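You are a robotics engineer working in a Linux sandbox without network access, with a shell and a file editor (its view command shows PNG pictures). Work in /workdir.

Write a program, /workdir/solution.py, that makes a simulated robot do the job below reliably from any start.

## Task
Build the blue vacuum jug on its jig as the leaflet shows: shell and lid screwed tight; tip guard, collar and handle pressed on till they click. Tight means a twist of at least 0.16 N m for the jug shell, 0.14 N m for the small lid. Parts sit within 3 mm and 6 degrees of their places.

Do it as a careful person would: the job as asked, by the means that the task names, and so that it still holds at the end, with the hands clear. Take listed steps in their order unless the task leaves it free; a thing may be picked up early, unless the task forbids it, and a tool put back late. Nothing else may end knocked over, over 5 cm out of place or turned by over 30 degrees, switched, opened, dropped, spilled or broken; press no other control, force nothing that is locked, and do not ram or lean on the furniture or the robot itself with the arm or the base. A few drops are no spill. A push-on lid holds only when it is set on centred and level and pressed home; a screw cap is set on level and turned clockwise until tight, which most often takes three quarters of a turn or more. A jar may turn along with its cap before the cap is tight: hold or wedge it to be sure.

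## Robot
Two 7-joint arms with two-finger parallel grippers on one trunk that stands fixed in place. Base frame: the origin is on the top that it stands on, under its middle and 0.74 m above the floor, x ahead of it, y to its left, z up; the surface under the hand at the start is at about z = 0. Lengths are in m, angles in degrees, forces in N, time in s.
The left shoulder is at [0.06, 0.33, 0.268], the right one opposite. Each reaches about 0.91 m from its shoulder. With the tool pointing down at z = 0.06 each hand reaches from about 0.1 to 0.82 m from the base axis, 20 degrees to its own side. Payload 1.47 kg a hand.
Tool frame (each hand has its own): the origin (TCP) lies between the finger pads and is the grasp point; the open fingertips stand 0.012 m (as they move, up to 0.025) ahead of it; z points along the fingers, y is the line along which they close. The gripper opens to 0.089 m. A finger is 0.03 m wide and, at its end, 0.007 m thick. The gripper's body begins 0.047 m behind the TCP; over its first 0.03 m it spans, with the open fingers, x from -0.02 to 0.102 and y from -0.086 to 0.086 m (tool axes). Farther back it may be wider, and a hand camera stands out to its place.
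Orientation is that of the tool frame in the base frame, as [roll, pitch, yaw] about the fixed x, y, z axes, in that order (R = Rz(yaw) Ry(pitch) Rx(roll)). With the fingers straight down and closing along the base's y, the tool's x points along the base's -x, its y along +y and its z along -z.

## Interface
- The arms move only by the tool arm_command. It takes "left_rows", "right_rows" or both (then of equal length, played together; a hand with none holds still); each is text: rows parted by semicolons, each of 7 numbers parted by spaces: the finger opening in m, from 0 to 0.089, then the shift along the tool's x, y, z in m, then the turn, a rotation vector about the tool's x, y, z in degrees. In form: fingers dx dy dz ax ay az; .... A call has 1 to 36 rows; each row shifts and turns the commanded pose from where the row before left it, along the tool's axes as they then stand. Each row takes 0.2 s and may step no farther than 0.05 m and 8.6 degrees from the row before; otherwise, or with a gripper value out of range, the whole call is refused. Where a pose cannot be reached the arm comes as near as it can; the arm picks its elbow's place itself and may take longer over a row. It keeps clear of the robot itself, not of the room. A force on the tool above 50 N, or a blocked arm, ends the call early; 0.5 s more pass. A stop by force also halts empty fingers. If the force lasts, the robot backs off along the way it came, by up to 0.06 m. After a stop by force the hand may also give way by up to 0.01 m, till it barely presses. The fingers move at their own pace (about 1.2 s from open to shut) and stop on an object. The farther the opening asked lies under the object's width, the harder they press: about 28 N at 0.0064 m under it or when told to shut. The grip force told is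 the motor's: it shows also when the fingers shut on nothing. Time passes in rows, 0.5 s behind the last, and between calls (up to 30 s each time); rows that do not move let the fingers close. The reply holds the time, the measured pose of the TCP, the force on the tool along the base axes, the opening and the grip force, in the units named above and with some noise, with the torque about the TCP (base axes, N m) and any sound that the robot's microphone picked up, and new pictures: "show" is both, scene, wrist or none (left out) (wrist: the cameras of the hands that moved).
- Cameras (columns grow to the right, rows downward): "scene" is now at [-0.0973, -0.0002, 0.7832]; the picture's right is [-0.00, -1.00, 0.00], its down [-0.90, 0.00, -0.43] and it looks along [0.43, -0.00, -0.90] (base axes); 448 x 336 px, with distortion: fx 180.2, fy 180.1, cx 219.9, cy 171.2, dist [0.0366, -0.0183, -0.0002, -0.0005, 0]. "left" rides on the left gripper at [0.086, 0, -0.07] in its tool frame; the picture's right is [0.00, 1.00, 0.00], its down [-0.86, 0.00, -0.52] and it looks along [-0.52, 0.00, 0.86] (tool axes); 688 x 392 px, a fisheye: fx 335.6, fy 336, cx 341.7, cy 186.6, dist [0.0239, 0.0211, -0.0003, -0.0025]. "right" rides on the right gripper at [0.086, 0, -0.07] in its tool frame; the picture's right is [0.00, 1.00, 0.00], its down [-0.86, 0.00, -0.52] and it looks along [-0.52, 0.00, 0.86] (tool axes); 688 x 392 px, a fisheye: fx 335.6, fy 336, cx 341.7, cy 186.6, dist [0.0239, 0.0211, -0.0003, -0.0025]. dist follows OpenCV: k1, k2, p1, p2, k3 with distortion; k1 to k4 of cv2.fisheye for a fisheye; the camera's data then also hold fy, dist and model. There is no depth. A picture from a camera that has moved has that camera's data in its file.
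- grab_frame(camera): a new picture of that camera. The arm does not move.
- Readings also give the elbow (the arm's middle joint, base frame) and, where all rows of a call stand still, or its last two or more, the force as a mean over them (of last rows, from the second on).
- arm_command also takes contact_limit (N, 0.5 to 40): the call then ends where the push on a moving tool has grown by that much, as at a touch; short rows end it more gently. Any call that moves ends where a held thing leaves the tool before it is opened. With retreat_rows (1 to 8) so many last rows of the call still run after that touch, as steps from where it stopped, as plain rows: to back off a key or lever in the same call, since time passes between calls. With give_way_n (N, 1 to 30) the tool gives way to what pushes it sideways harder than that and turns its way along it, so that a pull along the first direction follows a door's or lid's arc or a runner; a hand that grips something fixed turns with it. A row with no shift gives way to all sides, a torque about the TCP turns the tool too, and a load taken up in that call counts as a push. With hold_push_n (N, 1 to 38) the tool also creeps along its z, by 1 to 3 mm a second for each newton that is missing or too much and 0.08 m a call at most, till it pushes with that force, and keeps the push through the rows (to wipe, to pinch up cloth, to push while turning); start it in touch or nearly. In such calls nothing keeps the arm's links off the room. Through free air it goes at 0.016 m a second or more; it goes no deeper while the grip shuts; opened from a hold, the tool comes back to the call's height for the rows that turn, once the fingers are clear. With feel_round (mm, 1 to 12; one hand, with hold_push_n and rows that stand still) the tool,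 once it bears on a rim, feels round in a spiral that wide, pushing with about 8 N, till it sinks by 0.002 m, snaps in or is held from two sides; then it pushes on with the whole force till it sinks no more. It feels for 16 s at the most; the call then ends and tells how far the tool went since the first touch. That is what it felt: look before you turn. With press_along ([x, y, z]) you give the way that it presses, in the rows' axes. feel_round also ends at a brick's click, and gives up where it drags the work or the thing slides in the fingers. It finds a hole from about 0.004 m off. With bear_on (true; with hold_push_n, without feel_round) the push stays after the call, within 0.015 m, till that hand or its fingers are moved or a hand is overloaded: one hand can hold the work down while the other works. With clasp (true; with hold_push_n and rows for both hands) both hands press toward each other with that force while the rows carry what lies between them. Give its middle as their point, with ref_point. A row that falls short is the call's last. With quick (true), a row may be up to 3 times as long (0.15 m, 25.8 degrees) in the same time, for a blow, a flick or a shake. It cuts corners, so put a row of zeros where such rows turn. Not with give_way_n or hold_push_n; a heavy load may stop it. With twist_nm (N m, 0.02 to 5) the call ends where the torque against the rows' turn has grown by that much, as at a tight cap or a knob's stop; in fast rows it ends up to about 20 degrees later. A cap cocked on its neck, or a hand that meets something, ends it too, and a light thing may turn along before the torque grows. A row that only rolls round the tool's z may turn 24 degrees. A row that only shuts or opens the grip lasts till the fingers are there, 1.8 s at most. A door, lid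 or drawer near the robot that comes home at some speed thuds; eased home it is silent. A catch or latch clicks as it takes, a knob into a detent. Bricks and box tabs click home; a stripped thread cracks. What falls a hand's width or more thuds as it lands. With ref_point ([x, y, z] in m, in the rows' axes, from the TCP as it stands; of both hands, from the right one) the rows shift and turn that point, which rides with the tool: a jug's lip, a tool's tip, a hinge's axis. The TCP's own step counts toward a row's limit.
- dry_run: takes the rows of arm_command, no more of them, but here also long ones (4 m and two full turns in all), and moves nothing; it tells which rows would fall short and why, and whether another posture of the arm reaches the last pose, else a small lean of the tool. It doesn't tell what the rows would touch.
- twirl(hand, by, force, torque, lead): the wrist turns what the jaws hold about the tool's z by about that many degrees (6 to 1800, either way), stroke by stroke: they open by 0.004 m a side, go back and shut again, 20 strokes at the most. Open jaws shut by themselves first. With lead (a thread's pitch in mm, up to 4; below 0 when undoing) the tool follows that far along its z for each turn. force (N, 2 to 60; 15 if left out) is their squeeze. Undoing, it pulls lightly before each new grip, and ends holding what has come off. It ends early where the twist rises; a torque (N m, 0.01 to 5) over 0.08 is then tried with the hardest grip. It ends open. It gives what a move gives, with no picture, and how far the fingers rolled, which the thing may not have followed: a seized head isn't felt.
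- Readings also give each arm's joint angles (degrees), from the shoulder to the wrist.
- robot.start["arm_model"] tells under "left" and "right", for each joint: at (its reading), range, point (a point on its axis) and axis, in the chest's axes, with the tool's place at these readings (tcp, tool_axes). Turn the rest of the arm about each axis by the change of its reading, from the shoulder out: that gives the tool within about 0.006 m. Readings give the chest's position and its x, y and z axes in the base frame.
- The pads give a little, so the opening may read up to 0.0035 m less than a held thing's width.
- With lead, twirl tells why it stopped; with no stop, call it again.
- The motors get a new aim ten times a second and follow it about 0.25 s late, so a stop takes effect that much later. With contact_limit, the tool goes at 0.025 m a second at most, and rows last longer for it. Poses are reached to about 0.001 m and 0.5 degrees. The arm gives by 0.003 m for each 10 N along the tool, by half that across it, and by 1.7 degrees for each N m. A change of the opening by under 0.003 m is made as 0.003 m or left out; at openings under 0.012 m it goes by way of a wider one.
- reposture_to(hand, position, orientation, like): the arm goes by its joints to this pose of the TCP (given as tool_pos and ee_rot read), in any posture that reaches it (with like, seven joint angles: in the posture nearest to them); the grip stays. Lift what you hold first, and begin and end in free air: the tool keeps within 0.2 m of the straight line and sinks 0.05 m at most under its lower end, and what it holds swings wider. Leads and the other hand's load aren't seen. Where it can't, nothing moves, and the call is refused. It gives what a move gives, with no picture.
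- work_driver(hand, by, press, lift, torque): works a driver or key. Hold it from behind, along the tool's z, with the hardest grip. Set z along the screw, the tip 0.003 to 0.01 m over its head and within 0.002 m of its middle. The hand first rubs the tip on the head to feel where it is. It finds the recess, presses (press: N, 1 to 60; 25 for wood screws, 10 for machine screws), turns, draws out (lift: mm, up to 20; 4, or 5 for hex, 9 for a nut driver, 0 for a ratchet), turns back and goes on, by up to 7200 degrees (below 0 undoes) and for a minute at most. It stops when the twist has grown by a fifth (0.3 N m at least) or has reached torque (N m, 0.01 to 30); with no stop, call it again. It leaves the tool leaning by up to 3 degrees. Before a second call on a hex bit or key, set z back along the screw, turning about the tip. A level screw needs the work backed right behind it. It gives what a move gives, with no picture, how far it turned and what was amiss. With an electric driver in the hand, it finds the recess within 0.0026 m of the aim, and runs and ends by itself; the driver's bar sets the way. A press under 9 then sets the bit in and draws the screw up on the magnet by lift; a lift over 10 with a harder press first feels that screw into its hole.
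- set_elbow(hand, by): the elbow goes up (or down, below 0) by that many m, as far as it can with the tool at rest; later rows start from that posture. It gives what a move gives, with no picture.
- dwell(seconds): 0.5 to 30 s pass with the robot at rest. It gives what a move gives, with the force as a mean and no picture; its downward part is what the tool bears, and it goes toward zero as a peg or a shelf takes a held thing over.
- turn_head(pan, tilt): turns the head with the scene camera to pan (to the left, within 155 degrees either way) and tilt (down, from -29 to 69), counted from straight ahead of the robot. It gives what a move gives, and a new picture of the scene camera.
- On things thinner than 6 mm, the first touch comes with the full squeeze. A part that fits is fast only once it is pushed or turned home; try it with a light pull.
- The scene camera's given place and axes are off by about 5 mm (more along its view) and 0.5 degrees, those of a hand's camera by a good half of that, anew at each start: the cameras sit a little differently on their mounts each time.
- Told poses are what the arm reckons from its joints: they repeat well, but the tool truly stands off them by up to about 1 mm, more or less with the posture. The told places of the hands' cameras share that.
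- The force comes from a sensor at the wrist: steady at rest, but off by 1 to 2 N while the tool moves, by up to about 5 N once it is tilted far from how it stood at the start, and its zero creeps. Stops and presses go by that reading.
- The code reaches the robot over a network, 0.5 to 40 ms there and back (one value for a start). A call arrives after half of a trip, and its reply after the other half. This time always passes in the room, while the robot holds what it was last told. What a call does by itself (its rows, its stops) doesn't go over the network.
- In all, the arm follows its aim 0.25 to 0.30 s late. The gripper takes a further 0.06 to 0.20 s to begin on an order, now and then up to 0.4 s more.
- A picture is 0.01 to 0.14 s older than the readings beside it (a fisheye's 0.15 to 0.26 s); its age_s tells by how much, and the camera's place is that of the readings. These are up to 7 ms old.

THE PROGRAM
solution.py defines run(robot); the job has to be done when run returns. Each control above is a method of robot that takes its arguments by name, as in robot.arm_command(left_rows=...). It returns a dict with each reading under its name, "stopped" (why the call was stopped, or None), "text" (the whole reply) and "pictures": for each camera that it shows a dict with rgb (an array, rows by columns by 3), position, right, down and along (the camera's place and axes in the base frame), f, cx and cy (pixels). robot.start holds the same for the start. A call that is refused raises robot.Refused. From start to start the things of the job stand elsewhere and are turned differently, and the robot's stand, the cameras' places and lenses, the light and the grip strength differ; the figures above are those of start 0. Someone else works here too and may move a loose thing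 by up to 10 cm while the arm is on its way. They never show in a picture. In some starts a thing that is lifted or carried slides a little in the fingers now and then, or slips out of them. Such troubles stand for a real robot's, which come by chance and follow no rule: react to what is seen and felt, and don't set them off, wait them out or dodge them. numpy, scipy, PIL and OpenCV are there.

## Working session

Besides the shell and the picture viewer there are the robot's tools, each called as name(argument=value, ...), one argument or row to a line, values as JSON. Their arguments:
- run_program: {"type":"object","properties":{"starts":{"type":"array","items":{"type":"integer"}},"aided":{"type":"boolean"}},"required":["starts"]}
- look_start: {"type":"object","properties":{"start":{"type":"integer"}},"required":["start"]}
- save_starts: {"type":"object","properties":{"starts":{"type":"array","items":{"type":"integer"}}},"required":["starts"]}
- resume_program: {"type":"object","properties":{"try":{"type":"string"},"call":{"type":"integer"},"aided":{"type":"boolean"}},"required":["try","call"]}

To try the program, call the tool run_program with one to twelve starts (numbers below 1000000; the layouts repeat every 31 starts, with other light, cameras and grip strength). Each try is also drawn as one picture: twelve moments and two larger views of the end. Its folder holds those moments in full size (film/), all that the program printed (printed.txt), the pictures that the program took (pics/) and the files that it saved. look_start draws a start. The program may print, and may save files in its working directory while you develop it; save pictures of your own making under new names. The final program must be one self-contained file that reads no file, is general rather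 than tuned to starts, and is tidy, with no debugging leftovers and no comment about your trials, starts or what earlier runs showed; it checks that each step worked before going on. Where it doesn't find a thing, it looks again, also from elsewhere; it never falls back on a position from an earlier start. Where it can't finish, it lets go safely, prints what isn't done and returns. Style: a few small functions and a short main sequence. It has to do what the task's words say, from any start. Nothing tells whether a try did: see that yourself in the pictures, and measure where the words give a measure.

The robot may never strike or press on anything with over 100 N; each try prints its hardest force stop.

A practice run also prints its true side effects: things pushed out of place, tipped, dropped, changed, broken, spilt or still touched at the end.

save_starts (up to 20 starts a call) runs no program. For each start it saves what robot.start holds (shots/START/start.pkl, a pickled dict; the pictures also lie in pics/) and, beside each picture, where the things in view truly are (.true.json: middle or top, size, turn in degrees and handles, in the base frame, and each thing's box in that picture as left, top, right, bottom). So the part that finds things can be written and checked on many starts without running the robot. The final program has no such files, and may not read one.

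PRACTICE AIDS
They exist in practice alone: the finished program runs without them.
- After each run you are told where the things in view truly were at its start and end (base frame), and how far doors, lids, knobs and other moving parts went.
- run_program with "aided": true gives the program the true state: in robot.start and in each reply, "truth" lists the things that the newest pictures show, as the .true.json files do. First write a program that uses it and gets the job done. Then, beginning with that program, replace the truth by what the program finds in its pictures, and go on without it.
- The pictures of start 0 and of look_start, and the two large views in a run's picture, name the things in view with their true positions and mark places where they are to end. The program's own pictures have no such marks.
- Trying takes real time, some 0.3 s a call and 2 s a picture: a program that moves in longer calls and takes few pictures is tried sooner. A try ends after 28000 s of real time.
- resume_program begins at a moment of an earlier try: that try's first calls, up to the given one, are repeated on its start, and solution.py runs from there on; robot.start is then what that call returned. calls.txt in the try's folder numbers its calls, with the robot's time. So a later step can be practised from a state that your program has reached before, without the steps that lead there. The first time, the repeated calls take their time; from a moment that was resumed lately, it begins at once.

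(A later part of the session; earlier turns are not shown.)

```bash
cd /workdir; cat src/6_steps.py
```

```text
# ---------------------------------------------------------------- the leaflet's steps

TIGHT = 0.32
PAD_SPOTS = [(0, 0.008), (0, 0.005), (0.008, 0.006), (-0.008, 0.006), (0.011, 0.004), (-0.011, 0.004)]


@dataclass(eq=False)
class Hold:
    """A way to grip a part, in its own frame: the fingertips go down to `tips`, where it is `width` wide."""
    tips: float
    width: float
    squeeze: float = 0.007
    along: float = 0.0
    aside: float = 0.0
    yaws: tuple = range(0, 360, 10)
    leans: tuple = (0, 20, -20, 35, -35, -50)

    @property
    def opening(self):
        return min(OPEN, self.width + 0.013)

    def tool(self, yaw, lean, aside=0.0):
        """The tool's pose on the part. A leaning pad holds it near its lowest corner."""
        R = tool_down(yaw, lean)
        corner = 0.015 * np.sign(lean) * R[:, 0]
        beyond = (corner + 0.012 * R[:, 2]) * [1, 1, 0] * (0.6 if abs(lean) < 40 else 1)
        place = [self.along, 0, self.tips] + aside * R[:, 1] + beyond
        return Pose(place - corner - finger_reach(self.width) * R[:, 2], R)

    def loads(self, part, leans):
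        hand = hand_balls(self.width)[PADS:]
        tools = [self.tool(*way) for way in itertools.product(self.yaws, leans, {self.aside, -self.aside})]
        return [Load(part, self, tool.inverse(), (180 - tool.tilt) / 30) for tool in tools
                if gap(hand, tool, [part.shape.distance]) > 0]

    def headroom(self, tool):
        """How far the hand stays above the bench while its fingers shut."""
        tips = tool.p[2] + tool.R[2] @ [0, 0, finger_reach(self.width)]
        corner = tips - abs(tool.R[2, :2]) @ [0.015, self.opening / 2 + 0.007]
        return min(corner, gap(hand_balls(self.opening)[PADS:], tool, [lambda points: points[:, 2]]) - 0.003)

    def landing(self, part, tool):
        """The most upright pose in which the part can be let go on the bench, with the tool at that pose on it.
        The more it would still lean, the higher that may be. Just short of its side it could fall either way."""
        axis = np.cross(UP, tool.R[:, 2])
        for tilt in (*range(0, 65, 5), *range(90, 180, 5)):
            R = Rotation.from_rotvec(tilt * axis / (norm(axis) + 1e-9), degrees=True).as_matrix()
            rest = Pose(max(0, part.shape.depth(R) - R[2] @ part.shape.middle) * UP, R)
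            if (rest @ tool).tilt > 107 and self.headroom(rest @ tool) > -(3 + tilt / 5) * MM:
                return rest.shifted(max(0, -self.headroom(rest @ tool)) * UP)
        return rest

    def pinches(self, part, pose, solids):
        """Grips from all sides for a part that has tumbled to that pose, if need be with a corner of the pads."""
        hand, shut = hand_balls(self.opening), hand_balls(self.width) - [0, 0, 0, 2.5 * MM]
        for yaw, lean in itertools.product(self.yaws, range(-175, 180, 10)):
            R = tool_down(yaw, lean)
            point = [self.along, 0, min(self.tips + 0.004, part.shape.height - MM)] + self.aside * R[:, 1]
            for edge, depth in PAD_SPOTS if (pose.R @ R)[2, 2] < -0.45 and abs((pose.R @ R)[2, 1]) < 0.4 else ():
                tool = Pose(point + R @ [edge, 0, depth - finger_reach(self.width)], R)
                if (self.headroom(pose @ tool) > 0 and gap(hand, pose @ tool, solids) > 0.002
                        and gap(shut, tool, [part.shape.distance]) > 0):
                    rest = self.landing(part, tool)
                    awkward = (360 - (pose @ tool).tilt - (rest @ tool).tilt) / 30 + abs(edge) / 0.005
                    fall = part.middle(rest)[2] - part.shape.depth(rest.R)
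                    yield Load(part, self, tool.inverse(), rest.tilt / 4 + fall / 0.004 + awkward, rest)


def lower(arm, pose, depth):
    """Lower the load gently, to `depth` under that pose at most; returns how far above the pose it came to bear."""
    height = math.inf
    while 0.003 < arm.load_pose.p[2] - pose.p[2] < height - 0.001 or height == math.inf:
        height = arm.load_pose.p[2] - pose.p[2]
        arm.rise(-height - depth, step=0.003, contact_limit=4)
    arm.check_grip()
    return arm.load_pose.p[2] - pose.p[2]


def rub_in(arm, pose, depth):
    """Lower a load that has too little play to drop in by itself. Where it bears, it is led round in small circles
    under a light push, for as long as that makes it sink."""
    height, before = lower(arm, pose, depth), math.inf
    while 0.003 < height < before - MM:
        arm.follow([arm.aimed.shifted(aside) for aside in [*np.tile(circle(MM, 0, 6), (2, 1)), 0]], hold_push_n=2.5)
        arm.ease()
        height, before = lower(arm, pose, depth), height
    return height


def lower_in(arm, pose, depth, entered=0.0045):
    """Lower the load to that pose; where it bears higher than `entered` above it, lift it and try a little aside."""
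    above, heights = arm.aimed, []
    attempt, spacing = (rub_in, 2 * MM) if arm.load.part in (HANDLE, STRAINER) else (lower, MM)
    for aside in sorted(square(2 * spacing, spacing), key=norm)[:21]:
        if heights:
            arm.rise(above.p[2] - arm.aimed.p[2])
            arm.move(above.shifted(aside))
        heights.append(attempt(arm, pose, depth))
        if heights[-1] < max(entered, max(heights) - 0.005):
            return heights[-1]
    raise Trouble(f"it stays {min(heights) / MM:.0f} mm too high")


def set_on(arm, step, seat):
    lower_in(arm, step.first_touch(seat), step.touch - step.home + MM)


def feed_in(arm, step, seat):
    """The strainer's foot would hook under the gasket and lift the jug, so once it is through it is not drawn back."""
    arm.cell.engaged = step.part
    lower_in(arm, step.first_touch(seat), step.touch - step.home + MM, entered=step.caught - step.touch)


def stir_on(arm, step, seat):
    """A ring swings between the pads where it catches, so it is led down over the rim in small circles."""
    lower(arm, step.first_touch(seat), 0)
    centre, rounds = arm.aimed, np.tile(circle(1.5 * MM, 0, 6), (6, 1))[:35]
    arm.follow([centre.shifted(aside - 0.2 * MM * k * UP) for k, aside in enumerate([*rounds, np.zeros(3)])])
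    lower(arm, seat, MM)


def drop_onto_hexagon(arm, step, seat):
    """Turn the cap under a light push till its socket takes the jig's hexagon."""
    for _ in range(2):
        if arm.load_pose.p[2] > step.home + 2.5 * MM:
            arm.twist(seat.p, 66, rate=3, hold_push_n=5, twist_nm=0.12)
            arm.ease()
    if arm.load_pose.p[2] > step.home + 2.5 * MM:
        raise Trouble("it does not drop onto the hexagon")


def clicks(arm, sink):
    """Push harder and harder till there is a click, or till the hand has sunk that far without one."""
    try:
        arm.press(43, lambda sunk: "snap" in arm.cell.heard or sunk > sink)
    except Trouble:
        if "snap" not in arm.cell.heard:  # the jolt of a click may trip the force stop
            raise
    return "snap" in arm.cell.heard


def touch_top(arm, step, seat):
    """Let go of the part and set the fingertips on its top."""
    opening, along = step.pushed_by
    top = Pose(seat.apply([along, 0, step.part.shape.height + finger_reach(opening)]), tool_down(arm.pose.yaw))
    arm.release()
    arm.rise(top.p[2] + 0.016 - arm.pose.p[2], step=0.006)
    arm.fingers(opening)
    arm.settle(top.shifted(0.014 * UP))
    arm.rise(-0.015, step=0.004, contact_limit=4)
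    return top


def press_top(arm, step, seat):
    touch_top(arm, step, seat)
    if not clicks(arm, 0.005):
        raise Trouble("it does not click")


def press(arm, step, seat):
    """Push the part home in the grip. Where it slides in the fingers instead, push on its top."""
    if not clicks(arm, 0.003):
        press_top(arm, step, seat)


def tamp(arm, step, seat):
    """A soft ring slides in the light grip where it drags, so it is pushed down from above."""
    touch_top(arm, step, seat)
    arm.press(10, lambda sunk: sunk > 0.012)


def screw(arm, step, seat):
    """Turn it clockwise by half turns till it is tight."""
    arm.cell.engaged = step.part
    for _ in range(7):
        slack = arm.reading("moment")[2]
        stiff = arm.twist(seat.p, np.clip(110 - arm.wound, 12, 180), hold_push_n=5, twist_nm=0.1)
        while stiff and abs(arm.reading("moment")[2] - slack) < TIGHT and arm.wound < 150:
            arm.twist(seat.p, 2, hold_push_n=5)
        if abs(arm.reading("moment")[2] - slack) >= TIGHT:
            if arm.load_pose.p[2] > step.home + 2 * MM:
                raise Trouble("it is stiff before it is down")
            arm.ease()
            return
        arm.ease()
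        regrip(arm, step, seat)
    raise Trouble("it does not get tight")


def regrip(arm, step, seat):
    """Let go, turn the hand back by half a turn above the part, and grip it again."""
    pose = Pose([*seat.p[:2], arm.load_pose.p[2]], turn("z", arm.load_pose.yaw))
    load = Load(step.part, step.hold, step.hold.tool(arm.pose.yaw + 180 - pose.yaw, 0).inverse())
    arm.release()
    arm.rise(0.024)
    arm.twist(arm.aimed.p, -180, rate=15)
    arm.settle(pose @ load.pose.inverse())
    arm.grasp(load, pose)


@dataclass(eq=False)
class Step:
    """How a part goes on. Its underside is clear of the jug above `clear`, first bears on it at `touch` and ends at
    `home`; from `caught` down it may not be lifted off again. It is lined up with `base`, held with one of the `leans`
    and brought home by the `actions`. `spares` are further holds, good only for moving it about the bench. `pushed_by`
    is the opening of the fingers that push on its top, and where along it they do."""
    part: Thing
    hold: Hold
    clear: float
    touch: float
    home: float
    actions: tuple = (set_on,)
    base: Thing = JIG
    leans: tuple = (0,)
    beside: float = 0.0
    headings: tuple = range(0, 360, 30)
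    spares: tuple = ()
    pushed_by: tuple = (0.0, 0.0)
    caught: float = 0.0

    def seats(self, jig):
        return [jig @ Pose([0, self.beside, self.home], turn("z", yaw)) for yaw in self.headings]

    def first_touch(self, seat):
        return seat.shifted((self.touch - self.home) * UP)

    @property
    def fastens(self):
        return self.actions[-1] in (press, press_top, screw)

    def sits(self, pose, seat, play):
        """Whether the pose is the seat's, with that much play to the sides."""
        off = self.part.middle(pose) - self.part.middle(seat)
        turned = self.part in (COLLAR, HANDLE) and abs(wrap(pose.yaw - seat.yaw)) > 6
        return norm(off[:2]) < play and abs(off[2]) < 0.003 and pose.tilt < 6 and not turned


COARSE = range(0, 360, 20)
BESIDE_LUGS = (-40, -20, 0, 20, 40, 140, 160, 180, 200, 220)
NECK_LEANS = (0, 20, -20, 45, -45, 70, -70, 90, -90)
STEPS = [
    Step(CAP, Hold(0.0125, 0.0796), 0.018, 0.017, 0.012, (set_on, drop_onto_hexagon), spares=[Hold(0, 0.036)]),
    Step(GUARD, Hold(0.004, 0.0148), 0.032, 0.023, 0.0225, (set_on, press)),
    Step(CUSHION, Hold(0.003, 0.0348, squeeze=0.0018), 0.034, 0.0345, 0.022, (stir_on, tamp), pushed_by=(0.019, 0)),
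    Step(LINER, Hold(0.122, 0.038, yaws=COARSE, leans=NECK_LEANS), 0.034, 0.026, 0.026, leans=NECK_LEANS,
         spares=[Hold(0.040, 0.0696, leans=(90, -90, 75, -75))]),
    Step(GASKET, Hold(0.005, 0.008, squeeze=0.005, aside=0.0175, leans=(20, -20, 35, -35)), 0.162, 0.154, 0.1535,
         leans=(20, -20), base=LINER, spares=[Hold(-0.004, 0.0034, squeeze=0.0034, aside=0.0205)]),
    Step(SHELL, Hold(0.124, 0.0508, yaws=COARSE, leans=NECK_LEANS), 0.165, 0.029, 0.024, (set_on, screw),
         spares=[Hold(0.082, 0.083, leans=(90, -90))], caught=0.029),
    Step(RING, Hold(0, 0.0608), 0.165, 0.163, 0.144, (stir_on,)),
    Step(COLLAR, Hold(0.018, 0.058, yaws=BESIDE_LUGS), 0.165, 0.150, 0.149, (set_on, press), headings=[-90],
         pushed_by=(0.046, 0)),
    Step(HANDLE, Hold(0.1055, 0.0149, along=0.010, yaws=(0, 180), leans=(0,)), 0.081, 0.068, 0.068, (set_on, press_top),
         beside=0.0572, headings=[-90], pushed_by=(0, 0.009),
         spares=[Hold(0.078, 0.008, squeeze=0.008, along=-0.023, yaws=(90, 270)),
                 Hold(0.078, 0.0149, along=-0.023, yaws=(0, 180))]),
    Step(STRAINER, Hold(0.037, 0.041), 0.185, 0.1465, 0.129, (feed_in,), spares=[Hold(0.010, 0.0267)], caught=0.1615),
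    Step(LID, Hold(0.017, 0.059, yaws=BESIDE_LUGS), 0.185, 0.1763, 0.1723, (set_on, screw), headings=[-90],
         spares=[Hold(0.003, 0.042)], caught=0.1763),
]
STEP_OF = {step.part: step for step in STEPS}


# ---------------------------------------------------------------- planning

def taking(tool):
    return [tool.backed(0.06), tool, lifted(tool, 0.06)]


def seating(cell, step, load):
    """Ways to bring the load onto the jug: from above, to the first touch, and on through a first turn."""
    ways, turns = [], (25, 50, 75) if step.part in (CAP, SHELL, LID) else ()
    for seat in step.seats(cell.where[JIG]):
        down = step.first_touch(seat) @ load.pose.inverse()
        above = down.shifted((step.clear + 0.04 - step.touch) * UP)
        ways.append([above, down, *(down.spun(-angle, seat.p) for angle in turns)])
    return ways


def putting(spots, load):
    return [taking(spot @ load.rest @ load.pose.inverse())[::-1] for spot in spots]


def plans(cell, loads, onward, skip=(), where=None, count=5):
    """(arm, load, posture) for the best ways to take a part such that one of the ways `onward(load)` is open."""
    grips = [(load, (where or cell.where)[load.part] @ load.pose.inverse()) for load in loads]
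    grips = [(load, taking(tool)) for load, tool in grips if tool.tilt > 115 and load.hold.headroom(tool) > -MM]
    if not grips:
        return []
    loads, ways = zip(*grips)
    part, opening = loads[0].part, loads[0].hold.opening
    near = cell.solids([part, STAND] if loads[0].hold is STEP_OF[HANDLE].hold else [part], where)
    picks = [(cost + loads[i].cost, arm, i, q) for arm in cell.arms for cost, i, q in arm.options(ways, near, opening)]
    found, tried = [], set()
    for cost, arm, i, q in sorted(picks, key=lambda pick: pick[0]):
        if (arm, i) in tried or len(found) == count or len(tried) == 40:
            continue
        tried.add((arm, i))
        rest = arm.options(onward(loads[i]), cell.solids([part, *skip], where), opening, loads[i])
        if rest and arm.route(q, cell.solids((), where)):
            found.append((cost + rest[0][0], arm, loads[i], q))
    return [plan[1:] for plan in sorted(found, key=lambda plan: plan[0])]


def seat_plans(cell, step, count=5, lying_at=None):
    """Plans to take the part straight to the jug, for when all steps before it are done."""
    before = {earlier.part: earlier.seats(cell.where[JIG])[0] for earlier in STEPS[:STEPS.index(step)]}
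    where = {**cell.where, **before, step.part: lying_at or cell.where[step.part]}
    return plans(cell, step.hold.loads(step.part, step.leans), lambda load: seating(cell, step, load), [JIG, *before],
                 where, count)


def free_places(cell, part):
    """Places on the bench, first those where the hand has the most room."""
    jig = cell.where[JIG]
    places = bench_grid([(0.16, 0.5), (max(-0.5, jig.p[1] - 0.5), 0.55)], 0, 0.02).reshape(-1, 3)
    solids = cell.solids([part]) + [cylinder(jig, 0.09, 0, 0.2)]
    solids += [cylinder(Pose(arm.shoulder), 0.11, -0.3, 0) for arm in cell.arms]
    room = np.min([solid(places) for solid in solids], 0)
    scores = np.minimum(room, 0.14) - 0.08 * norm(places - jig.p)
    scores[room < part.shape.radius + 0.02] = -1
    while scores.max() > -1:
        place = places[scores.argmax()]
        scores[norm(places - place) < 0.10] = -1
        yield place


def turned_round(part, spots):
    return [spot.spun(yaw, part.middle(spot)) for spot in spots for yaw in range(0, 360, 30)]


def standings(cell, step):
    """Poses in which to stand a part up: in its holder if it needs one, else where it can be put on from."""
    if step.part in HOLDERS:
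        stand, inside = HOLDERS[step.part]
        return turned_round(step.part, [cell.where[stand] @ inside])[:1 if step.part is HANDLE else None]
    spots = (Pose(place) for place in free_places(cell, step.part) if seat_plans(cell, step, 1, Pose(place)))
    return turned_round(step.part, itertools.islice(spots, 5))


def lyings(cell, part, pose):
    """Poses in which to lay a part down, tilted as at that pose unless it has its own way to lie."""
    R = (part.tumbled[0][0] if part.tumbled else pose).R
    above = part.shape.depth(R) * UP - R @ part.shape.middle
    return turned_round(part, [Pose(place + above, R) for place in itertools.islice(free_places(cell, part), 5)])


def holder(part, spots):
    """The thing that a part is set into at those spots, if any."""
    return HOLDERS[part][:1] if part in HOLDERS and spots[0].tilt < 45 else ()


def rightings(cell, step, pose):
    """Lists of grips by which a part at that pose may be stood up or brought nearer to that, the better ones first."""
    yield step.hold.loads(step.part, step.hold.leans)
    most = 1 if step.part is HANDLE else max(pose.tilt - 20, 30)
    for hold in () if step.part.tumbled else (step.hold, *step.spares):
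        yield [load for load in hold.pinches(step.part, pose, cell.solids([step.part])) if load.rest.tilt < most]


def shiftings(cell, step, pose):
    """Lists of grips by which a part that lies at that pose may be moved, to lie much as it does."""
    for hold in (step.hold, *step.spares):
        if step.part.tumbled:
            yield hold.loads(step.part, hold.leans)
        else:
            yield [replace(load, rest=Pose(), cost=(180 - (pose @ load.pose.inverse()).tilt) / 30)
                   for load in hold.pinches(step.part, pose, cell.solids([step.part]))]


def move_plans(cell, step, pose, grips, spots):
    """Plans to move a part from that pose to one of the spots, by the first list of `grips` that allows of any."""
    for loads in grips(cell, step, pose) if spots else ():
        found = plans(cell, loads, lambda load: putting(spots, load), holder(step.part, spots),
                      {**cell.where, step.part: pose})
        if found:
            return found
    return []


def restage_plans(cell, step):
    """Plans to stand a part up in a better place or else to lay it where that can be done, and the poses to aim for."""
    pose, stands = cell.where[step.part], standings(cell, step)
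    found = move_plans(cell, step, pose, rightings, stands)
    if found or pose.tilt < 45:
        return found, stands
    spots = lyings(cell, step.part, pose)
    if not step.part.tumbled:
        spots = list(itertools.islice((s for s in spots[::2] if move_plans(cell, step, s, rightings, stands)), 3))
    return move_plans(cell, step, pose, shiftings, spots), spots


def draggings(cell, part):
    """Ways for shut fingers to draw a part along by its top, first those that leave the most room around it."""
    pose, solids = cell.where[part], cell.solids([part])
    points = pose.apply(np.vstack(part.shape.hulls))
    highest = points[points[:, 2] > points[:, 2].max() - MM]
    top = highest[norm(highest - highest.mean(0)).argmin()] + finger_reach(0) * UP

    def room(offsets):
        return np.min([solid(part.middle(pose) + offsets) for solid in solids], 0)

    least, around = min(0.8 * room(np.zeros((1, 3)))[0], part.shape.radius), circle(part.shape.radius + 0.015, 0, 24)
    shifts = [shift for shift in circle(0.025, 0, 12) if room(np.linspace(0, shift, 9)).min() > least]
    shifts.sort(key=lambda shift: -np.sqrt(np.maximum(room(around + shift), 0)).sum())
    return [[Pose(top + by, tool_down(heading(shift) + yaw)) for by in (0.045 * UP, 0, shift)]
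            for shift in shifts[:3] for yaw in (0, 180, 90, -90)]
```

```bash
cd /workdir; cat src/7_work.py
```

```text
# ---------------------------------------------------------------- handling

def close_look(cell, arm, part, reach, spins=None):
    """Bring the part's pose up to date from a picture; tells whether the picture, if it covers the place, shows it."""
    view = arm.look(cell.blinds(part))
    if math.isnan(view.agreement(part.shape, cell.where[part])):
        return True
    pose = view.locate(part, cell.where[part], reach, spins)
    if part is LINER and pose.tilt < 45:
        pose = view.fit(part.shape, pose, np.array([MM, MM, 2 * MM, 1, 1, 0]))
    else:
        pose = Pose([*pose.p[:2], cell.where[part].p[2]], pose.R)
    seen = view.agreement(part.shape, pose) > 0.8 * part.least(pose)
    if seen:
        cell.enter(part, pose)
    return seen


def approach(cell, choices):
    """Go to a part by the first of the plans that works; returns the arm and the grip."""
    for arm, load, q in choices:
        if arm.allowed(q[None])[0]:
            arm.fingers(load.hold.opening)
            if arm.travel(q, cell.solids()) and arm.can_follow(taking(cell.where[load.part] @ load.pose.inverse())):
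                return arm, load
            cell.park(arm)
    raise Trouble("there is no way to it")


def take(cell, choices):
    """Go to a part, look at it from near by, grip it and lift it; returns the arm."""
    arm, load = approach(cell, choices)
    part, grip, cell.in_work = load.part, load.pose.inverse(), load.part
    planned = cell.where[part] @ grip
    seen = close_look(cell, arm, part, 0.010, NEARLY if part is HANDLE else None)
    tool = cell.where[part] @ grip
    if not seen or norm(tool.p - planned.p) > 0.012 or (planned.inverse() @ tool).angle > 12:
        raise Trouble("it is not where it was")
    if arm.room_at(taking(tool), cell.solids([part, STAND])).min() < -0.003:
        cell.in_work = None
        raise Trouble("this grip would bring the arm too near to something")
    arm.move(tool.backed(0.055))
    if arm.move(tool.backed(0.003), step=0.01, contact_limit=8):
        raise Trouble("the fingers met something beside it")
    arm.settle(tool)
    close_look(cell, arm, part, 0.003, [0])
    arm.settle(cell.where[part] @ grip)
    arm.grasp(load, cell.where[part])
    del cell.where[part]
    arm.load.sighting = Sighting(arm.look(cell.blinds(part)), part.shape, arm.load_pose)
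    if part is not cell.engaged:
        lift(cell, arm)
    return arm


def lift(cell, arm):
    """Lift the load off what it is on: a hand's breadth off the bench, or clear of the jug."""
    step, place = STEP_OF[arm.load.part], arm.load_pose.p
    on_jug = norm((place - step.seats(cell.where[JIG])[0].p)[:2]) < 0.04
    arm.move(lifted(arm.aimed, 0.016), step=0.004)
    arm.move(lifted(arm.aimed, max(0.044, (step.clear + 0.02 - place[2]) * on_jug)), step=0.011)
    arm.check_grip()


def refit_load(arm, view):
    """See how far the part has slid, swung or rolled between the pads since it was taken; tells whether it is seen."""
    part, edges, tool = arm.load.part, arm.load.sighting, arm.pose
    pads, reach = tool.backed(0.006 - finger_reach(arm.width)), 60 if part.tumbled else 24
    swung = [pads @ Pose(R=turn("y", angle)) @ pads.inverse() @ arm.load_pose for angle in range(-reach, reach + 1)]
    drops = np.array([drop * MM / 2 * down for drop in range(-4, 25) for down in (tool.R[:, 2], -UP)])
    play = np.array([0.3 * MM, 0.3 * MM, MM, 0.1, 0.1, 0.1])
    poses = [arm.load_pose, view.fit(edges, arm.load_pose, play, pads),
             view.fit(edges, view.slide(edges, swung, drops), play + [0, 0, 0, 0, 1, 0], pads)]
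    shares = np.nan_to_num([view.agreement(edges, pose, 0.1) for pose in poses])
    pose = poses[np.argmax(shares > max(shares) - (0.04 if part.tumbled else 0.12))]
    if part in (COLLAR, LID):
        pose = edges.turned(view, pose)
    if max(shares) > 0.35:
        arm.load.pose = tool.inverse() @ pose
    return max(shares) > 0.35


def aim(arm, pose):
    """The tool's pose that brings the part in the hand to that pose."""
    return pose @ arm.load.pose.inverse()


def let_go(arm):
    if arm.load:
        arm.release()
    arm.withdraw()


def carry(arm, choices):
    """Bring the load above a spot of the first of the choices that has one in reach; returns that spot."""
    for spots in filter(None, choices):
        way = arm.go(putting(spots, arm.load), holder(arm.load.part, spots))
        if way:
            return way[1] @ arm.load.pose
    raise Trouble("there is no way to a free place")


def put_down(cell, arm, choices):
    """Set the load down on the bench. If it is not seen to stand as it should, its place stays in doubt."""
    part, toppled = arm.load.part, arm.load.rest.p[2] > 0
    for _ in range(2):
        spot = carry(arm, choices)
        seen = refit_load(arm, arm.look())
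        true = seen and (spot.inverse() @ arm.load_pose).angle < 8
        if true or not seen:
            break
    arm.settle(aim(arm, Pose(spot.p + 0.04 * UP, (spot if true else arm.load_pose).R)), arm.load.pose.p)
    arm.rise(-0.025, step=0.01, contact_limit=6)
    height = (lower_in if part is HANDLE and true else lower)(arm, spot, 0.003 if true else 0.02)
    let_go(arm)
    cell.where[part] = spot
    if true and height < 0.005 and not toppled:
        cell.in_work = None


def restage(cell, step):
    """Move a part to a better place on the bench; tells whether there was a way to."""
    choices, spots = restage_plans(cell, step)
    if choices:
        print(f"moving the {step.part.name} to a free place")
        put_down(cell, take(cell, choices), [spots])
    return bool(choices)


def drag(cell, part):
    """Set the shut fingertips on a part that no grip gets at, and draw it a little way into the open."""
    ways = draggings(cell, part)
    for arm in sorted(cell.arms, key=lambda arm: norm(arm.shoulder - cell.where[part].p)):
        arm.fingers(0)
        way = next(filter(None, (arm.go([way], [part]) for way in ways)), None)
        if way:
            print(f"drawing the {part.name} into the open")
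            cell.in_work = part
            if arm.rise(-0.055, step=0.005, contact_limit=3):
                arm.move(arm.aimed.shifted(way[2].p - way[1].p), step=0.003, hold_push_n=3)
            arm.withdraw()
            return True
    return False


def line_up(cell, arm, step, seat):
    """The seat, corrected by where a picture shows the step's base."""
    view = arm.look()
    if not refit_load(arm, view) or (Pose(R=seat.R.T) @ arm.load_pose).angle > 13:
        raise Trouble("it does not sit in the fingers as it did")
    view.blinds += [step.part.solid(arm.load_pose), *cell.blinds(step.base)]
    known = cell.where[step.base]
    seen = view.fit(step.base.shape, view.locate(step.base, known, 0.003, [0]), np.array([MM, MM, 0, 0, 0, 0]))
    share = view.agreement(step.base.shape, seen, 0.15)
    if share < 0.25 and step.base in cell.built:
        cell.built.remove(step.base)
        raise Trouble(f"the {step.base.name} is not seen in its place")
    seen = seen if share > 0.8 * step.base.plain else known
    R = cell.where[COLLAR].R if step.part is HANDLE else seat.R
    return Pose([*(seen.apply(step.base.shape.height * UP) - step.beside * R[:, 0])[:2], seat.p[2]], R)


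def bring_over(cell, arm, step):
    """Bring the load close above its seat, lined up with it; returns the seat."""
    way = arm.go(seating(cell, step, arm.load), [JIG, *cell.built])
    if not way:
        raise Trouble("there is no way to the jig")
    seat = (way[1] @ arm.load.pose).shifted((step.home - step.touch) * UP)
    arm.check_grip()
    for height in [step.clear + 0.015] + [step.touch + 0.012] * (step.part is SHELL):
        if arm.move(aim(arm, seat.shifted((height - step.home) * UP)), step=0.01, contact_limit=6):
            raise Trouble("it meets something on its way down")
        seat = line_up(cell, arm, step, seat)
        arm.settle(aim(arm, seat.shifted((height - step.home - 0.008) * UP)), arm.load.pose.p)
    return seat


def inspect(cell, arm, step, seat):
    """Whether a picture shows the part where it should sit."""
    part, view = step.part, arm.look(cell.blinds(step.part))
    spins = part.headings if part is LID else NEARLY if len(part.headings) > 1 else [0]
    pose = fit_all(part.shape, view.locate(part, seat, 0.003, spins), [view])
    seen = agreed(part, pose, [view]) > 0.8 * part.plain
    if seen and part is LINER:  # it may lean a little on the cushion, which the gasket has to allow for
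        cell.where[part] = Pose([*pose.p[:2], seat.p[2]], pose.R)
    if seen and part is COLLAR:  # the handle has to follow its socket
        cell.where[part] = Pose(seat.p, turn("z", pose.yaw))
    return seen and step.sits(pose, seat, 0.004)


def put_on(cell, arm, step):
    """Bring the load home. A click or a tight thread shows that it is there; else a picture has to."""
    part = step.part
    seat = Pose([*arm.load_pose.p[:2], step.home]) if part is cell.engaged else bring_over(cell, arm, step)
    cell.heard = ""
    for action in step.actions:
        action(arm, step, seat)
    if step.fastens:
        cell.built.append(part)
    cell.where[part] = seat
    let_go(arm)
    if inspect(cell, arm, step, seat):
        cell.built += [part] * (not step.fastens)
    elif step.fastens:
        print(f"the {part.name} is fast, though the picture does not show it quite in its place")
    else:
        raise Trouble("it is not seen in its place")


def empty_hand(cell, arm):
    """Set down what the hand still holds, unless that is fast on the jug, and draw the hand back from things."""
    if arm.holds() and arm.load.part not in (cell.engaged, *cell.built):
        step = STEP_OF[arm.load.part]
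        if arm.load_pose.p[2] < step.clear + 0.02:
            lift(cell, arm)
        put_down(cell, arm, [standings(cell, step), lyings(cell, step.part, arm.load_pose)])
    if arm.load or arm.room(arm.joints[None], cell.solids())[0] < 0.02:
        let_go(arm)


def clear_hands(cell):
    """Bring both hands to their rests, empty. A part that was still in work is no longer known to be anywhere."""
    for arm in cell.arms:
        empty_hand(cell, arm)
    if cell.in_work not in (None, *cell.built):
        cell.lose(cell.in_work)
    cell.in_work = None
    for arm in sorted(cell.arms, key=lambda arm: arm.pose.p[2]):
        cell.park(arm)


def find_again(cell, step):
    """Hunt for a part, first on the jug if it was lost there. It may have fallen into its place or be caught in it."""
    part, seat = step.part, step.seats(cell.where[JIG])[0]
    half = np.array([0.04, 0.04, (step.clear + 0.02 - step.home) / 2])
    middle = seat.p + (half[2] + part.shape.middle[2] - part.shape.depth(seat.R)) * UP
    near = cell.last[part].p[2] > 0.01 and norm((cell.last[part].p - seat.p)[:2]) < 0.08
    cell.recover(part, [(middle, half, [seat])] * bool(near))
    pose = cell.where[part]
    if not step.fastens and step.sits(pose, seat, 0.006):
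        cell.built.append(part)
    elif step.caught and step.sits(pose, Pose([*seat.p[:2], np.clip(pose.p[2], step.home, step.caught)]), 0.003):
        cell.engaged = part
    elif cell.engaged is part:
        cell.engaged = None


def make_room(cell, step):
    """Move a later part that would be out of reach at its turn; tells whether there was one."""
    return any(not seat_plans(cell, later, 1) and restage(cell, later) for later in STEPS[STEPS.index(step) + 1:])


def work_on(cell, step):
    """Put the part on, or else move it to where that can be done from."""
    choices = seat_plans(cell, step)
    if choices:
        put_on(cell, take(cell, choices), step)
    elif step.part is cell.engaged or not (restage(cell, step) or drag(cell, step.part)):
        raise Trouble("no arm can reach it")


def install(cell, step):
    """Work on a step till it is done. After a trouble the hands are cleared and what is in doubt is looked for."""
    troubles = []
    for attempt in range(20):
        try:
            clear_hands(cell)
            for each in [each for each in STEPS if each.part in cell.missing]:
                find_again(cell, each)
            if step.part in cell.built:
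                return
            due = next(each for each in STEPS if each.part not in cell.built)
            if attempt > 8 or not make_room(cell, due):
                work_on(cell, due)
        except Trouble as trouble:
            troubles.append(f"{(cell.in_work or step.part).name}: {trouble}")
            print(troubles[-1])
            if troubles.count(troubles[-1]) == 5:
                break
    raise Trouble(f"the {step.part.name} does not go on")


def stand_down(cell):
    """Leave both hands empty and clear of the work. What can go nowhere else is set down where it is."""
    for _ in range(3):
        try:
            return clear_hands(cell)
        except Trouble as trouble:
            print(f"the hands are not clear: {trouble}")
        for arm in cell.arms:
            if arm.load:
                with contextlib.suppress(Trouble):
                    arm.rise(-arm.load_pose.p[2], contact_limit=4)
                    let_go(arm)


def run(robot):
    cell = Cell(robot)
    try:
        cell.get_ready()
        for step in STEPS:
            install(cell, step)
    except Trouble as trouble:
        print(f"giving up: {trouble}")
    stand_down(cell)
    left = [step.part.name for step in STEPS if step.part not in cell.built]
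    print("not done: " + ", ".join(left) if left else "the jug is built")
```

```bash
cd /workdir; cat src/3_vision.py
```

```text
# ---------------------------------------------------------------- seeing

TINT_AXES = np.array([[1 / 3, -1, -0.5], [1 / 3, 0, 1], [1 / 3, 1, -0.5]])


def sample(image, pixels):
    if not pixels.size:
        return np.zeros(pixels.shape[:-1] + image.shape[2:])
    grid = pixels.astype(np.float32).reshape(-1, pixels.shape[-2], 2)
    return cv2.remap(image, grid, None, cv2.INTER_LINEAR).reshape(pixels.shape[:-1] + image.shape[2:])


def square(reach, step):
    """Level shifts that fill a square."""
    steps = np.arange(-math.ceil(reach / step), math.ceil(reach / step) + 1) * step
    return np.array(list(itertools.product(steps, steps, [0])))


def bench_grid(spans, level, cell):
    x, y = (np.arange(low, high, cell) for low, high in spans)
    return np.stack(np.broadcast_arrays(x[:, None], y, level), -1)


def edge_field(tone, floor):
    """Per pixel: the edge's direction as a doubled-angle vector of length 0 to 1, and its contrast."""
    smooth = cv2.GaussianBlur(tone, (0, 0), 0.7)
    gx, gy = cv2.Sobel(smooth, -1, 1, 0) / 8, cv2.Sobel(smooth, -1, 0, 1) / 8
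    power = (gx * gx + gy * gy).sum(2)
    scale = power + max(floor ** 2, 6 * np.median(power[power > 0]))
    return np.dstack([(gx * gx - gy * gy).sum(2) / scale, 2 * (gx * gy).sum(2) / scale, np.sqrt(power)])


def adjust(misfit, count):
    """Robust least squares for `count` unknowns, each in units of its expected spread around zero."""
    x = np.zeros(count)
    for scale in (20, 5, 2, 1, 0.5, 0.5, 0.5):
        errors = misfit(x)
        J = np.array([misfit(x + 0.01 * step) - errors for step in np.eye(count)]) / 0.01
        weighted = J / (1 + (errors / scale) ** 2)
        x -= np.linalg.solve(weighted @ J.T + np.eye(count), weighted @ errors + x)
    return x


class View:
    """A hand camera's picture, with the camera's pose and the solids that are in its way."""

    def __init__(self, picture, mount, blinds):
        axes = np.array([picture[name] for name in ("right", "down", "along")]).T
        self.told = Pose(picture["position"], Rotation.from_matrix(axes).as_matrix())
        self.pose, self.blinds = self.told @ mount, blinds
        self.focal, self.middle = np.array([picture["f"], picture["fy"]]), np.array([picture["cx"], picture["cy"]])
        self.lens = [*picture["dist"][::-1], 1]
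        self.tone = np.log(picture["rgb"].astype(np.float32) + 15)
        self.field = edge_field(self.tone, 0.025)
        self.free = np.pad(np.ones(np.array(self.tone.shape[:2]) - 8, np.float32), 4)

    def project(self, points, camera=None):
        local = (points - (camera or self.pose).p) @ (camera or self.pose).R
        off = norm(local[..., :2]) + 1e-9
        angle = np.arctan2(off, local[..., 2])
        bent = angle * np.polyval(self.lens, np.minimum(angle, 1.3) ** 2)
        return local[..., :2] * (bent / off)[..., None] * self.focal + self.middle

    def covers(self, pixels):
        return sample(self.free, pixels) > 0.5

    def claim(self, shape, pose):
        """Leave the pixels of a known thing out of all later searches."""
        for hull in shape.hulls:
            corners = cv2.convexHull(np.clip(self.project(pose.apply(hull)), -1e4, 1e4).round().astype(np.int32))
            cv2.fillConvexPoly(self.free, corners, 0)
            cv2.polylines(self.free, [corners], True, 0, 2)

    def discount(self, shape, pose):
        """Leave just the edges of a known thing out, for something may lie on it."""
        points, directions, _ = self.outline(shape, pose)
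        ends = self.project(points[:, None] + [[-1.7 * MM], [1.7 * MM]] * directions[:, None])
        cv2.polylines(self.free, list(ends.round().astype(np.int32)), False, 0, 4)

    def trace(self, points, directions):
        """The pixels of edge points, and the edges' normals in the picture."""
        pixels = self.project(points)
        along = self.project(points + MM * directions) - pixels
        return pixels, along[..., ::-1] * [1, -1] / norm(along)[..., None]

    def outline(self, shape, pose):
        """Points and directions of the shape's edges that this picture should show, and what share of all they are."""
        points, directions = shape.edges(pose.inverse().apply(self.pose.p))
        points, directions = pose.apply(points), directions @ pose.R.T
        facing = ~hidden(points, self.pose.p, [shape.at(pose)])
        shown = facing & self.covers(self.project(points)) & ~hidden(points, self.pose.p, self.blinds)
        return points[shown], directions[shown], shown.sum() / max(facing.sum(), 1)

    def evidence(self, pixels, normals):
        """How clearly an edge with the given normal runs through each pixel (-1 to 1), and its contrast."""
        field_here = sample(self.field, pixels)
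        nx, ny = normals[..., 0], normals[..., 1]
        return field_here[..., 0] * (nx * nx - ny * ny) + field_here[..., 1] * 2 * nx * ny, field_here[..., 2]

    def match(self, pixels, normals, reach):
        """For each pixel, how far along its normal the nearest edge lies (nan beyond `reach`)."""
        offsets = np.arange(-reach - 0.5, reach + 0.6, 0.5)
        clear, contrast = self.evidence(pixels[:, None] + offsets[:, None] * normals[:, None], normals[:, None])
        before, here, after = contrast[:, :-2], contrast[:, 1:-1], contrast[:, 2:]
        peak = (here > before) & (here >= after) & (clear[:, 1:-1] > 0.3)
        exact = offsets[1:-1] + 0.25 * (before - after) / np.minimum(before - 2 * here + after, -1e-9)
        nearest = np.where(peak, abs(exact), np.inf).argmin(1)
        return np.where(peak.any(1), exact[np.arange(len(pixels)), nearest], np.nan)

    def misfit(self, shape, pose, reach):
        """A function that tells how far the edges seen lie from the shape's, for another pose of it or the camera."""
        points, directions, _ = self.outline(shape, pose)
        pixels, normals = self.trace(points, directions)
        seen = pixels + self.match(pixels, normals, reach)[:, None] * normals
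        points, normals, seen = (a[np.isfinite(seen[:, 0])] for a in (pose.inverse().apply(points), normals, seen))
        return lambda other, camera=None: ((self.project(other.apply(points), camera) - seen) * normals).sum(1)

    def agreement(self, shape, pose, sight=0.25):
        """The share of the shape's edges that the picture shows in place; nan if under `sight` of them are in view."""
        points, directions, shown = self.outline(shape, pose)
        return (abs(self.match(*self.trace(points, directions), 1.5)) < 1).mean() if shown > sight else math.nan

    def slide(self, shape, poses, shifts):
        """The one of the poses, moved by the one of the shifts, that lays the shape's edges best on the picture's."""
        best, found = -math.inf, poses[0]
        for pose in poses:
            points, directions, _ = self.outline(shape, pose)
            if len(points):
                scores = self.evidence(*self.trace(points + shifts[:, None], directions))[0].mean(1)
                if scores.max() > best:
                    best, found = scores.max(), pose.shifted(shifts[scores.argmax()])
        return found

    def fit(self, shape, pose, play, frame=None):
        """Fit the pose to the nearest edges; `play` is how far it may shift along and turn about the frame's axes."""
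        frame = frame or Pose(pose.p)
        local = frame.inverse() @ pose

        def moved(x):
            return frame @ nudged(Pose([0, 0, 0]), play * x) @ local

        for reach in (3, 2, 1.5):
            misfit = self.misfit(shape, pose, reach)
            pose = moved(adjust(lambda x: misfit(moved(x)), 6))
        return pose

    @cached_property
    def gaps(self):
        """For each of twelve directions, how far each pixel is from an edge that runs that way; nan if not free."""
        plain = [np.uint8(self.field[..., :2] @ way[:2] * self.free < 0.6) for way in circle(1, 0, 12)]
        return np.where(self.free, [cv2.distanceTransform(mask, cv2.DIST_L2, 3) for mask in plain], np.nan)

    def likeness(self, shape, middles, turns, slack):
        """For many poses at once, how much of the shape's edges lies within about `slack` of the picture's."""
        picks, counts = shape.aspects
        eyes = np.einsum("nij,ni->nj", turns, self.pose.p - middles)
        sides = (eyes @ shape.SIDES.T).argmax(1)
        points, directions = (picks[sides] @ turns.transpose(0, 2, 1)[:, None]).transpose(1, 0, 2, 3)
        pixels, normals = self.trace(points + middles[:, None], directions)
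        ways = np.round(np.arctan2(normals[..., 1], normals[..., 0]) * 12 / math.pi).astype(int) % 12
        x, y = np.clip(pixels + 0.5, 0, np.array(self.free.shape[::-1]) - 1).astype(int).transpose(2, 0, 1)
        far = self.gaps[ways, y, x] * (norm(eyes) / self.focal[0] / slack)[:, None]
        return np.nan_to_num(1 / (1 + far * far) - 0.3).mean(1) * np.sqrt(counts[sides] / counts.max())

    def locate(self, thing, pose, reach, spins=None):
        """The pose of a thing at rest within `reach` of the given one and turned from it by about one of the spins."""
        level = pose.tilt < 8 or (pose.tilt > 172 and len(thing.headings) == 1)
        spins = spins or (thing.headings if level else NEARLY)
        pixel = norm(thing.middle(pose) - self.pose.p) / self.focal[0]
        pose = self.slide(thing.shape, [pose], square(reach, pixel))
        pose = self.slide(thing.shape, [pose.spun(s, thing.middle(pose)) for s in spins], square(5 * pixel, pixel))
        return self.fit(thing.shape, pose, np.array([3 * MM, 3 * MM, 0.3 * MM, 0, 0, 3 * (len(spins) > 1)]))

    def plan(self, level, cell):
        """The picture laid onto the level plane at that height: cell centres, log colours and what is in sight."""
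        coarse = bench_grid(BENCH, level, 0.012)
        shown = self.covers(self.project(coarse))
        shown[shown] = ~hidden(coarse[shown], self.pose.p, self.blinds)
        covered = np.vstack([coarse[shown], self.pose.p])[:, :2]
        places = bench_grid(np.array([covered.min(0) - 0.012, covered.max(0) + 0.012]).T, level, cell)
        pixels = self.project(places)
        clear = self.covers(pixels) & (sample(np.float32(shown), (places[..., 1::-1] - BENCH[::-1, 0]) / 0.012) > 0)
        blur = 0.4 * cell * self.focal[0] / (self.pose.p[2] - level)
        return places, sample(cv2.GaussianBlur(self.tone, (0, 0), blur), pixels), clear

    @cached_property
    def bench_tone(self):
        _, tones, clear = self.plan(0, 0.01)
        return np.median(tones[clear], 0)

    def guesses(self, thing, rest, tint):
        """(score, pose) for the places where the thing, resting that way, matches the picture in outline and tint."""
        eye = rest.inverse().apply(3 * UP)
        points, directions = thing.shape.edges(eye)
        shown = ~hidden(points, eye, [thing.shape.distance]) & (abs(directions @ rest.R[2]) < 0.7)
        points, directions = rest.apply(points[shown]), directions[shown] @ rest.R.T
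        level = np.percentile(points[:, 2], 70 - rest.tilt / 3)
        near = abs(points[:, 2] - level) < 0.012 + rest.tilt / 5000
        middle = (points[near].min(0) + points[near].max(0)) / 2 * [1, 1, 0] * (rest.tilt > 0)
        points, directions = points[near] - middle, directions[near]
        size = np.median(norm(points[:, :2]))
        headings = ANY_WAY[::2] if rest.tilt else [0] if len(thing.shape.section) else thing.headings
        cell = max(0.0015, size / (12 if len(headings) > 1 else 20))
        places, tones, clear = self.plan(level, cell)
        edges = cv2.split(edge_field(tones, 0.04) * clear[..., None])
        half = int(norm(points[:, :2]).max() / cell) + 2
        spins, maps = [turn("z", degrees) for degrees in headings], []
        for spin in spins:
            dx, dy = spin[:2] @ directions.T
            kernels = np.zeros((2 * half + 1, 2 * half + 1, 2), np.float32)
            np.add.at(kernels, tuple(np.round(spin[:2] @ points.T / cell).astype(int) + half),
                      np.column_stack([dx * dx - dy * dy, -2 * dx * dy]) / len(points))
            maps.append(sum(cv2.filter2D(edges[k], -1, kernels[..., k]) for k in (0, 1)))
        tints = (cv2.GaussianBlur(tones, (0, 0), 0.5 * size / cell) - self.bench_tone) @ TINT_AXES
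        unlike = np.maximum(0, abs(tints - tint) - np.array([0.3, 0.06, 0.03]) * thing.sheen) @ [0.5, 2, 4]
        scores, found = np.max(maps, 0) - unlike, []
        for _ in range(3):
            best = np.unravel_index(scores.argmax(), scores.shape)
            spin = spins[np.argmax([m[best] for m in maps])]
            found.append((scores[best], Pose(places[best] * [1, 1, 0] - spin @ middle, spin) @ rest))
            scores[norm(places - places[best]) < 0.025] = -1
        return found


class Sighting:
    """Stands in for a shape, with just the edges that one picture showed of it, and just where it showed them.
    Long edges are thinned out, so that no direction outweighs the others."""

    def __init__(self, view, shape, pose):
        points, directions, _ = view.outline(shape, pose)
        pixels, normals = view.trace(points, directions)
        across = np.cross(points - view.pose.p, directions) / 100
        share = view.match(pixels, normals, 3) / ((view.project(points + across) - pixels) * normals).sum(1)
        points = pose.inverse().apply(points + share[:, None] * across)
        ways = np.round(np.arctan2(*normals.T) * 4 / math.pi) % 4
        groups = [np.flatnonzero(np.isfinite(share) & (ways == way)) for way in range(4)]
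        most = max(16, np.sort([len(group) for group in groups])[2])
        picks = np.concatenate([group[::math.ceil(len(group) / most) or 1] for group in groups])
        self.seen = np.array([points, directions @ pose.R])[:, picks]

    def edges(self, eye):
        return self.seen

    def at(self, pose):
        return lambda points: np.ones(len(points))

    def turned(self, view, pose):
        """The pose, turned about its own axis if the edges that do not run round that axis clearly call for it."""
        outward = abs(self.seen.prod(0)[:, :2].sum(1)) > 0.3 * norm(self.seen[0, :, :2])
        points, directions = self.seen[:, outward]
        poses = [pose @ Pose(R=turn("z", angle / 2)) for angle in range(-24, 25)]
        scores = [view.evidence(*view.trace(each.apply(points), directions @ each.R.T))[0].sum() for each in poses]
        return poses[np.argmax(scores)] if max(scores) - scores[24] > 0.15 * max(len(points), 10) else pose


def confirm(thing, pose, views):
    """How well the views, two at least, agree on a thing near that pose, and its pose in the best of them."""
    poses = [view.locate(thing, pose, 0.010) for view in views]
    shares = np.array([view.agreement(thing.shape, seen) for view, seen in zip(views, poses)])
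    weights = np.isfinite(shares) / norm([view.pose.p - pose.p for view in views]) ** 3
    if np.count_nonzero(weights) < 2:
        return 0, pose
    return np.nansum(shares * weights) / weights.sum(), poses[np.nanargmax(shares * weights)]


def find(thing, views, hints=()):
    """The pose of a thing on the bench if the views agree on it, else None. `hints` are poses worth a try."""
    guesses = [(score, pose, view) for view in views for rest, tint in ((Pose([0, 0, 0]), thing.tint), *thing.tumbled)
               for score, pose in view.guesses(thing, rest, tint) if score > 0.35]
    guesses = sorted(guesses, key=lambda guess: -guess[0])[:8] + [(0.6, h, view) for h in hints for view in views]
    best, found = 0, None
    for score, pose, view in guesses:
        if score / 2 + 1 < best or (found and norm(pose.p - found.p) < 0.008):
            continue
        pose = view.locate(thing, pose, 0.004 + thing.shape.radius / 6)
        if view.agreement(thing.shape, pose) > 0.8 * thing.least(pose):
            share, pose = confirm(thing, pose, views)
            if share > thing.least(pose) and score / 2 + share > best:
                best, found = score / 2 + share, pose
    return found


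def scatter(thing, low, high, count, rng):
    """Middles and orientations for a thing whose lowest point is somewhere in a box, most of them much like a rest."""
    def shaken(turns):
        return Rotation.from_rotvec(rng.normal(0, 0.2, (len(turns), 3))).as_matrix() @ turns

    pool = Rotation.random(1200, rng).as_matrix()
    for start in range(0, 1200, 100):
        other = shaken(pool[start:])
        lower = thing.shape.depth(other) < thing.shape.depth(pool[start:])
        pool[start:][lower] = other[lower]
    pool[::8] = np.eye(3)
    picks, places = rng.integers(1200, size=count), rng.uniform(low, high, (count, 3))
    places[::2, 2] = low[2]
    spins = Rotation.from_rotvec(np.outer(rng.uniform(0, 2 * math.pi, count), UP)).as_matrix()
    return places + np.outer(thing.shape.depth(pool)[picks], UP), spins @ pool[picks]


def hunt(thing, views, low, high):
    """The likeliest poses of a thing that may lie any way up in a box: random ones, bettered in ever smaller steps."""
    def score(middles, turns, slack):
        return sum(view.likeness(shape, middles, turns, max(slack * size, 0.6 * MM)) for view in views)

    shape, rng = thing.shape, np.random.default_rng(0)
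    size = np.median(norm(np.vstack(shape.hulls) - shape.middle))
    batches = [scatter(thing, low, high, 5000, rng) for _ in range(4 + int(np.prod((high - low)[:2]) / size ** 2 / 40))]
    scores = np.concatenate([score(*batch, 0.2) for batch in batches])
    middles, turns = (np.concatenate(part) for part in zip(*batches))
    for count, spread in zip(np.geomspace(400, 6, 24).astype(int), np.geomspace(0.2, 0.03, 24)):
        order = np.argsort(-scores)[:5000]
        kinds = np.round(np.hstack([middles / size, turns[:, :, 2]])[order] * 2)
        best = order[np.sort(np.unique(kinds, axis=0, return_index=True)[1])[:count]]
        steps = rng.normal(0, spread, (len(best), 2000 // count, 6)) * (np.arange(2000 // count) > 0)[:, None]
        middles = (middles[best, None] + 0.7 * size * steps[..., :3]).reshape(-1, 3)
        turns = Rotation.from_rotvec(steps[..., 3:].reshape(-1, 3)).as_matrix() @ turns[best].repeat(2000 // count, 0)
        middles[:, 2] = np.maximum(middles[:, 2], shape.depth(turns))
        scores = score(middles, turns, spread)
        keep = scores.reshape(len(best), -1).argmax(1) + np.arange(len(best)) * (2000 // count)
        middles, turns, scores = middles[keep], turns[keep], scores[keep]
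    return [Pose(middle - R @ shape.middle, R) for middle, R in zip(middles, turns)]


def fit_all(shape, pose, views):
    """Fit all six freedoms of the pose to the nearest edges in all views."""
    def moved(x):
        return nudged(pose @ Pose(shape.middle), x * [2 * MM, 2 * MM, 2 * MM, 3, 3, 3]) @ Pose(-shape.middle)

    for reach in (3, 2, 1.5):
        misfits = [view.misfit(shape, pose, reach) for view in views]
        pose = moved(adjust(lambda x: np.concatenate([misfit(moved(x)) for misfit in misfits]), 6))
    return pose


def agreed(thing, pose, views):
    """How far the views, on the whole, show the thing's edges in place."""
    shares = np.array([view.agreement(thing.shape, pose, 0.15) for view in views])
    return shares[np.isfinite(shares)].mean() if np.isfinite(shares).any() else 0


def rating(thing, pose, views, solids):
    """The likeness of the thing at that pose; nothing if it would stand in a solid or its edges are not there."""
    points = pose.apply(np.vstack(thing.shape.hulls))
    if np.percentile(np.min([solid(points) for solid in solids], 0), 5) < -2.5 * MM:
        return 0
    likeness = np.mean([view.likeness(thing.shape, thing.middle(pose)[None], pose.R[None], 0.8 * MM) for view in views])
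    return likeness * (agreed(thing, pose, views) > 0.4)


def calibrate(views, jig):
    """The camera's offset on its mount and the jig's pose, from one hand's views of the jig."""
    def state(x):
        return (nudged(Pose([0, 0, 0]), x[:6] * [3 * MM, 3 * MM, 5 * MM, 0.3, 0.3, 0.3]),
                nudged(jig, x[6:] * [5 * MM, 5 * MM, 0.5 * MM, 0.1, 0.1, 1]))

    def errors(x):
        mount, pose = state(x)
        return np.concatenate([misfit(pose, view.told @ mount) for misfit, view in zip(misfits, views)])

    loose = np.array([3 * MM, 3 * MM, 6 * MM, 0.5, 0.5, 1])
    poses = [view.fit(JIG.shape, view.locate(JIG, jig, 0.014, range(-3, 4)), loose) for view in views]
    misfits = [view.misfit(JIG.shape, pose, 1.5) for view, pose in zip(views, poses)]
    for reach in (3, 2, 1.5):
        mount, pose = state(adjust(errors, 12))
        for view in views:
            view.pose = view.told @ mount
        misfits = [view.misfit(JIG.shape, pose, reach) for view in views]
    if not np.nanmedian([view.agreement(JIG.shape, pose) for view in views]) > 0.4:
        raise Trouble("the pictures of the jig do not agree with each other")
    return mount, Pose(pose.p * [1, 1, 0], turn("z", pose.yaw))
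```

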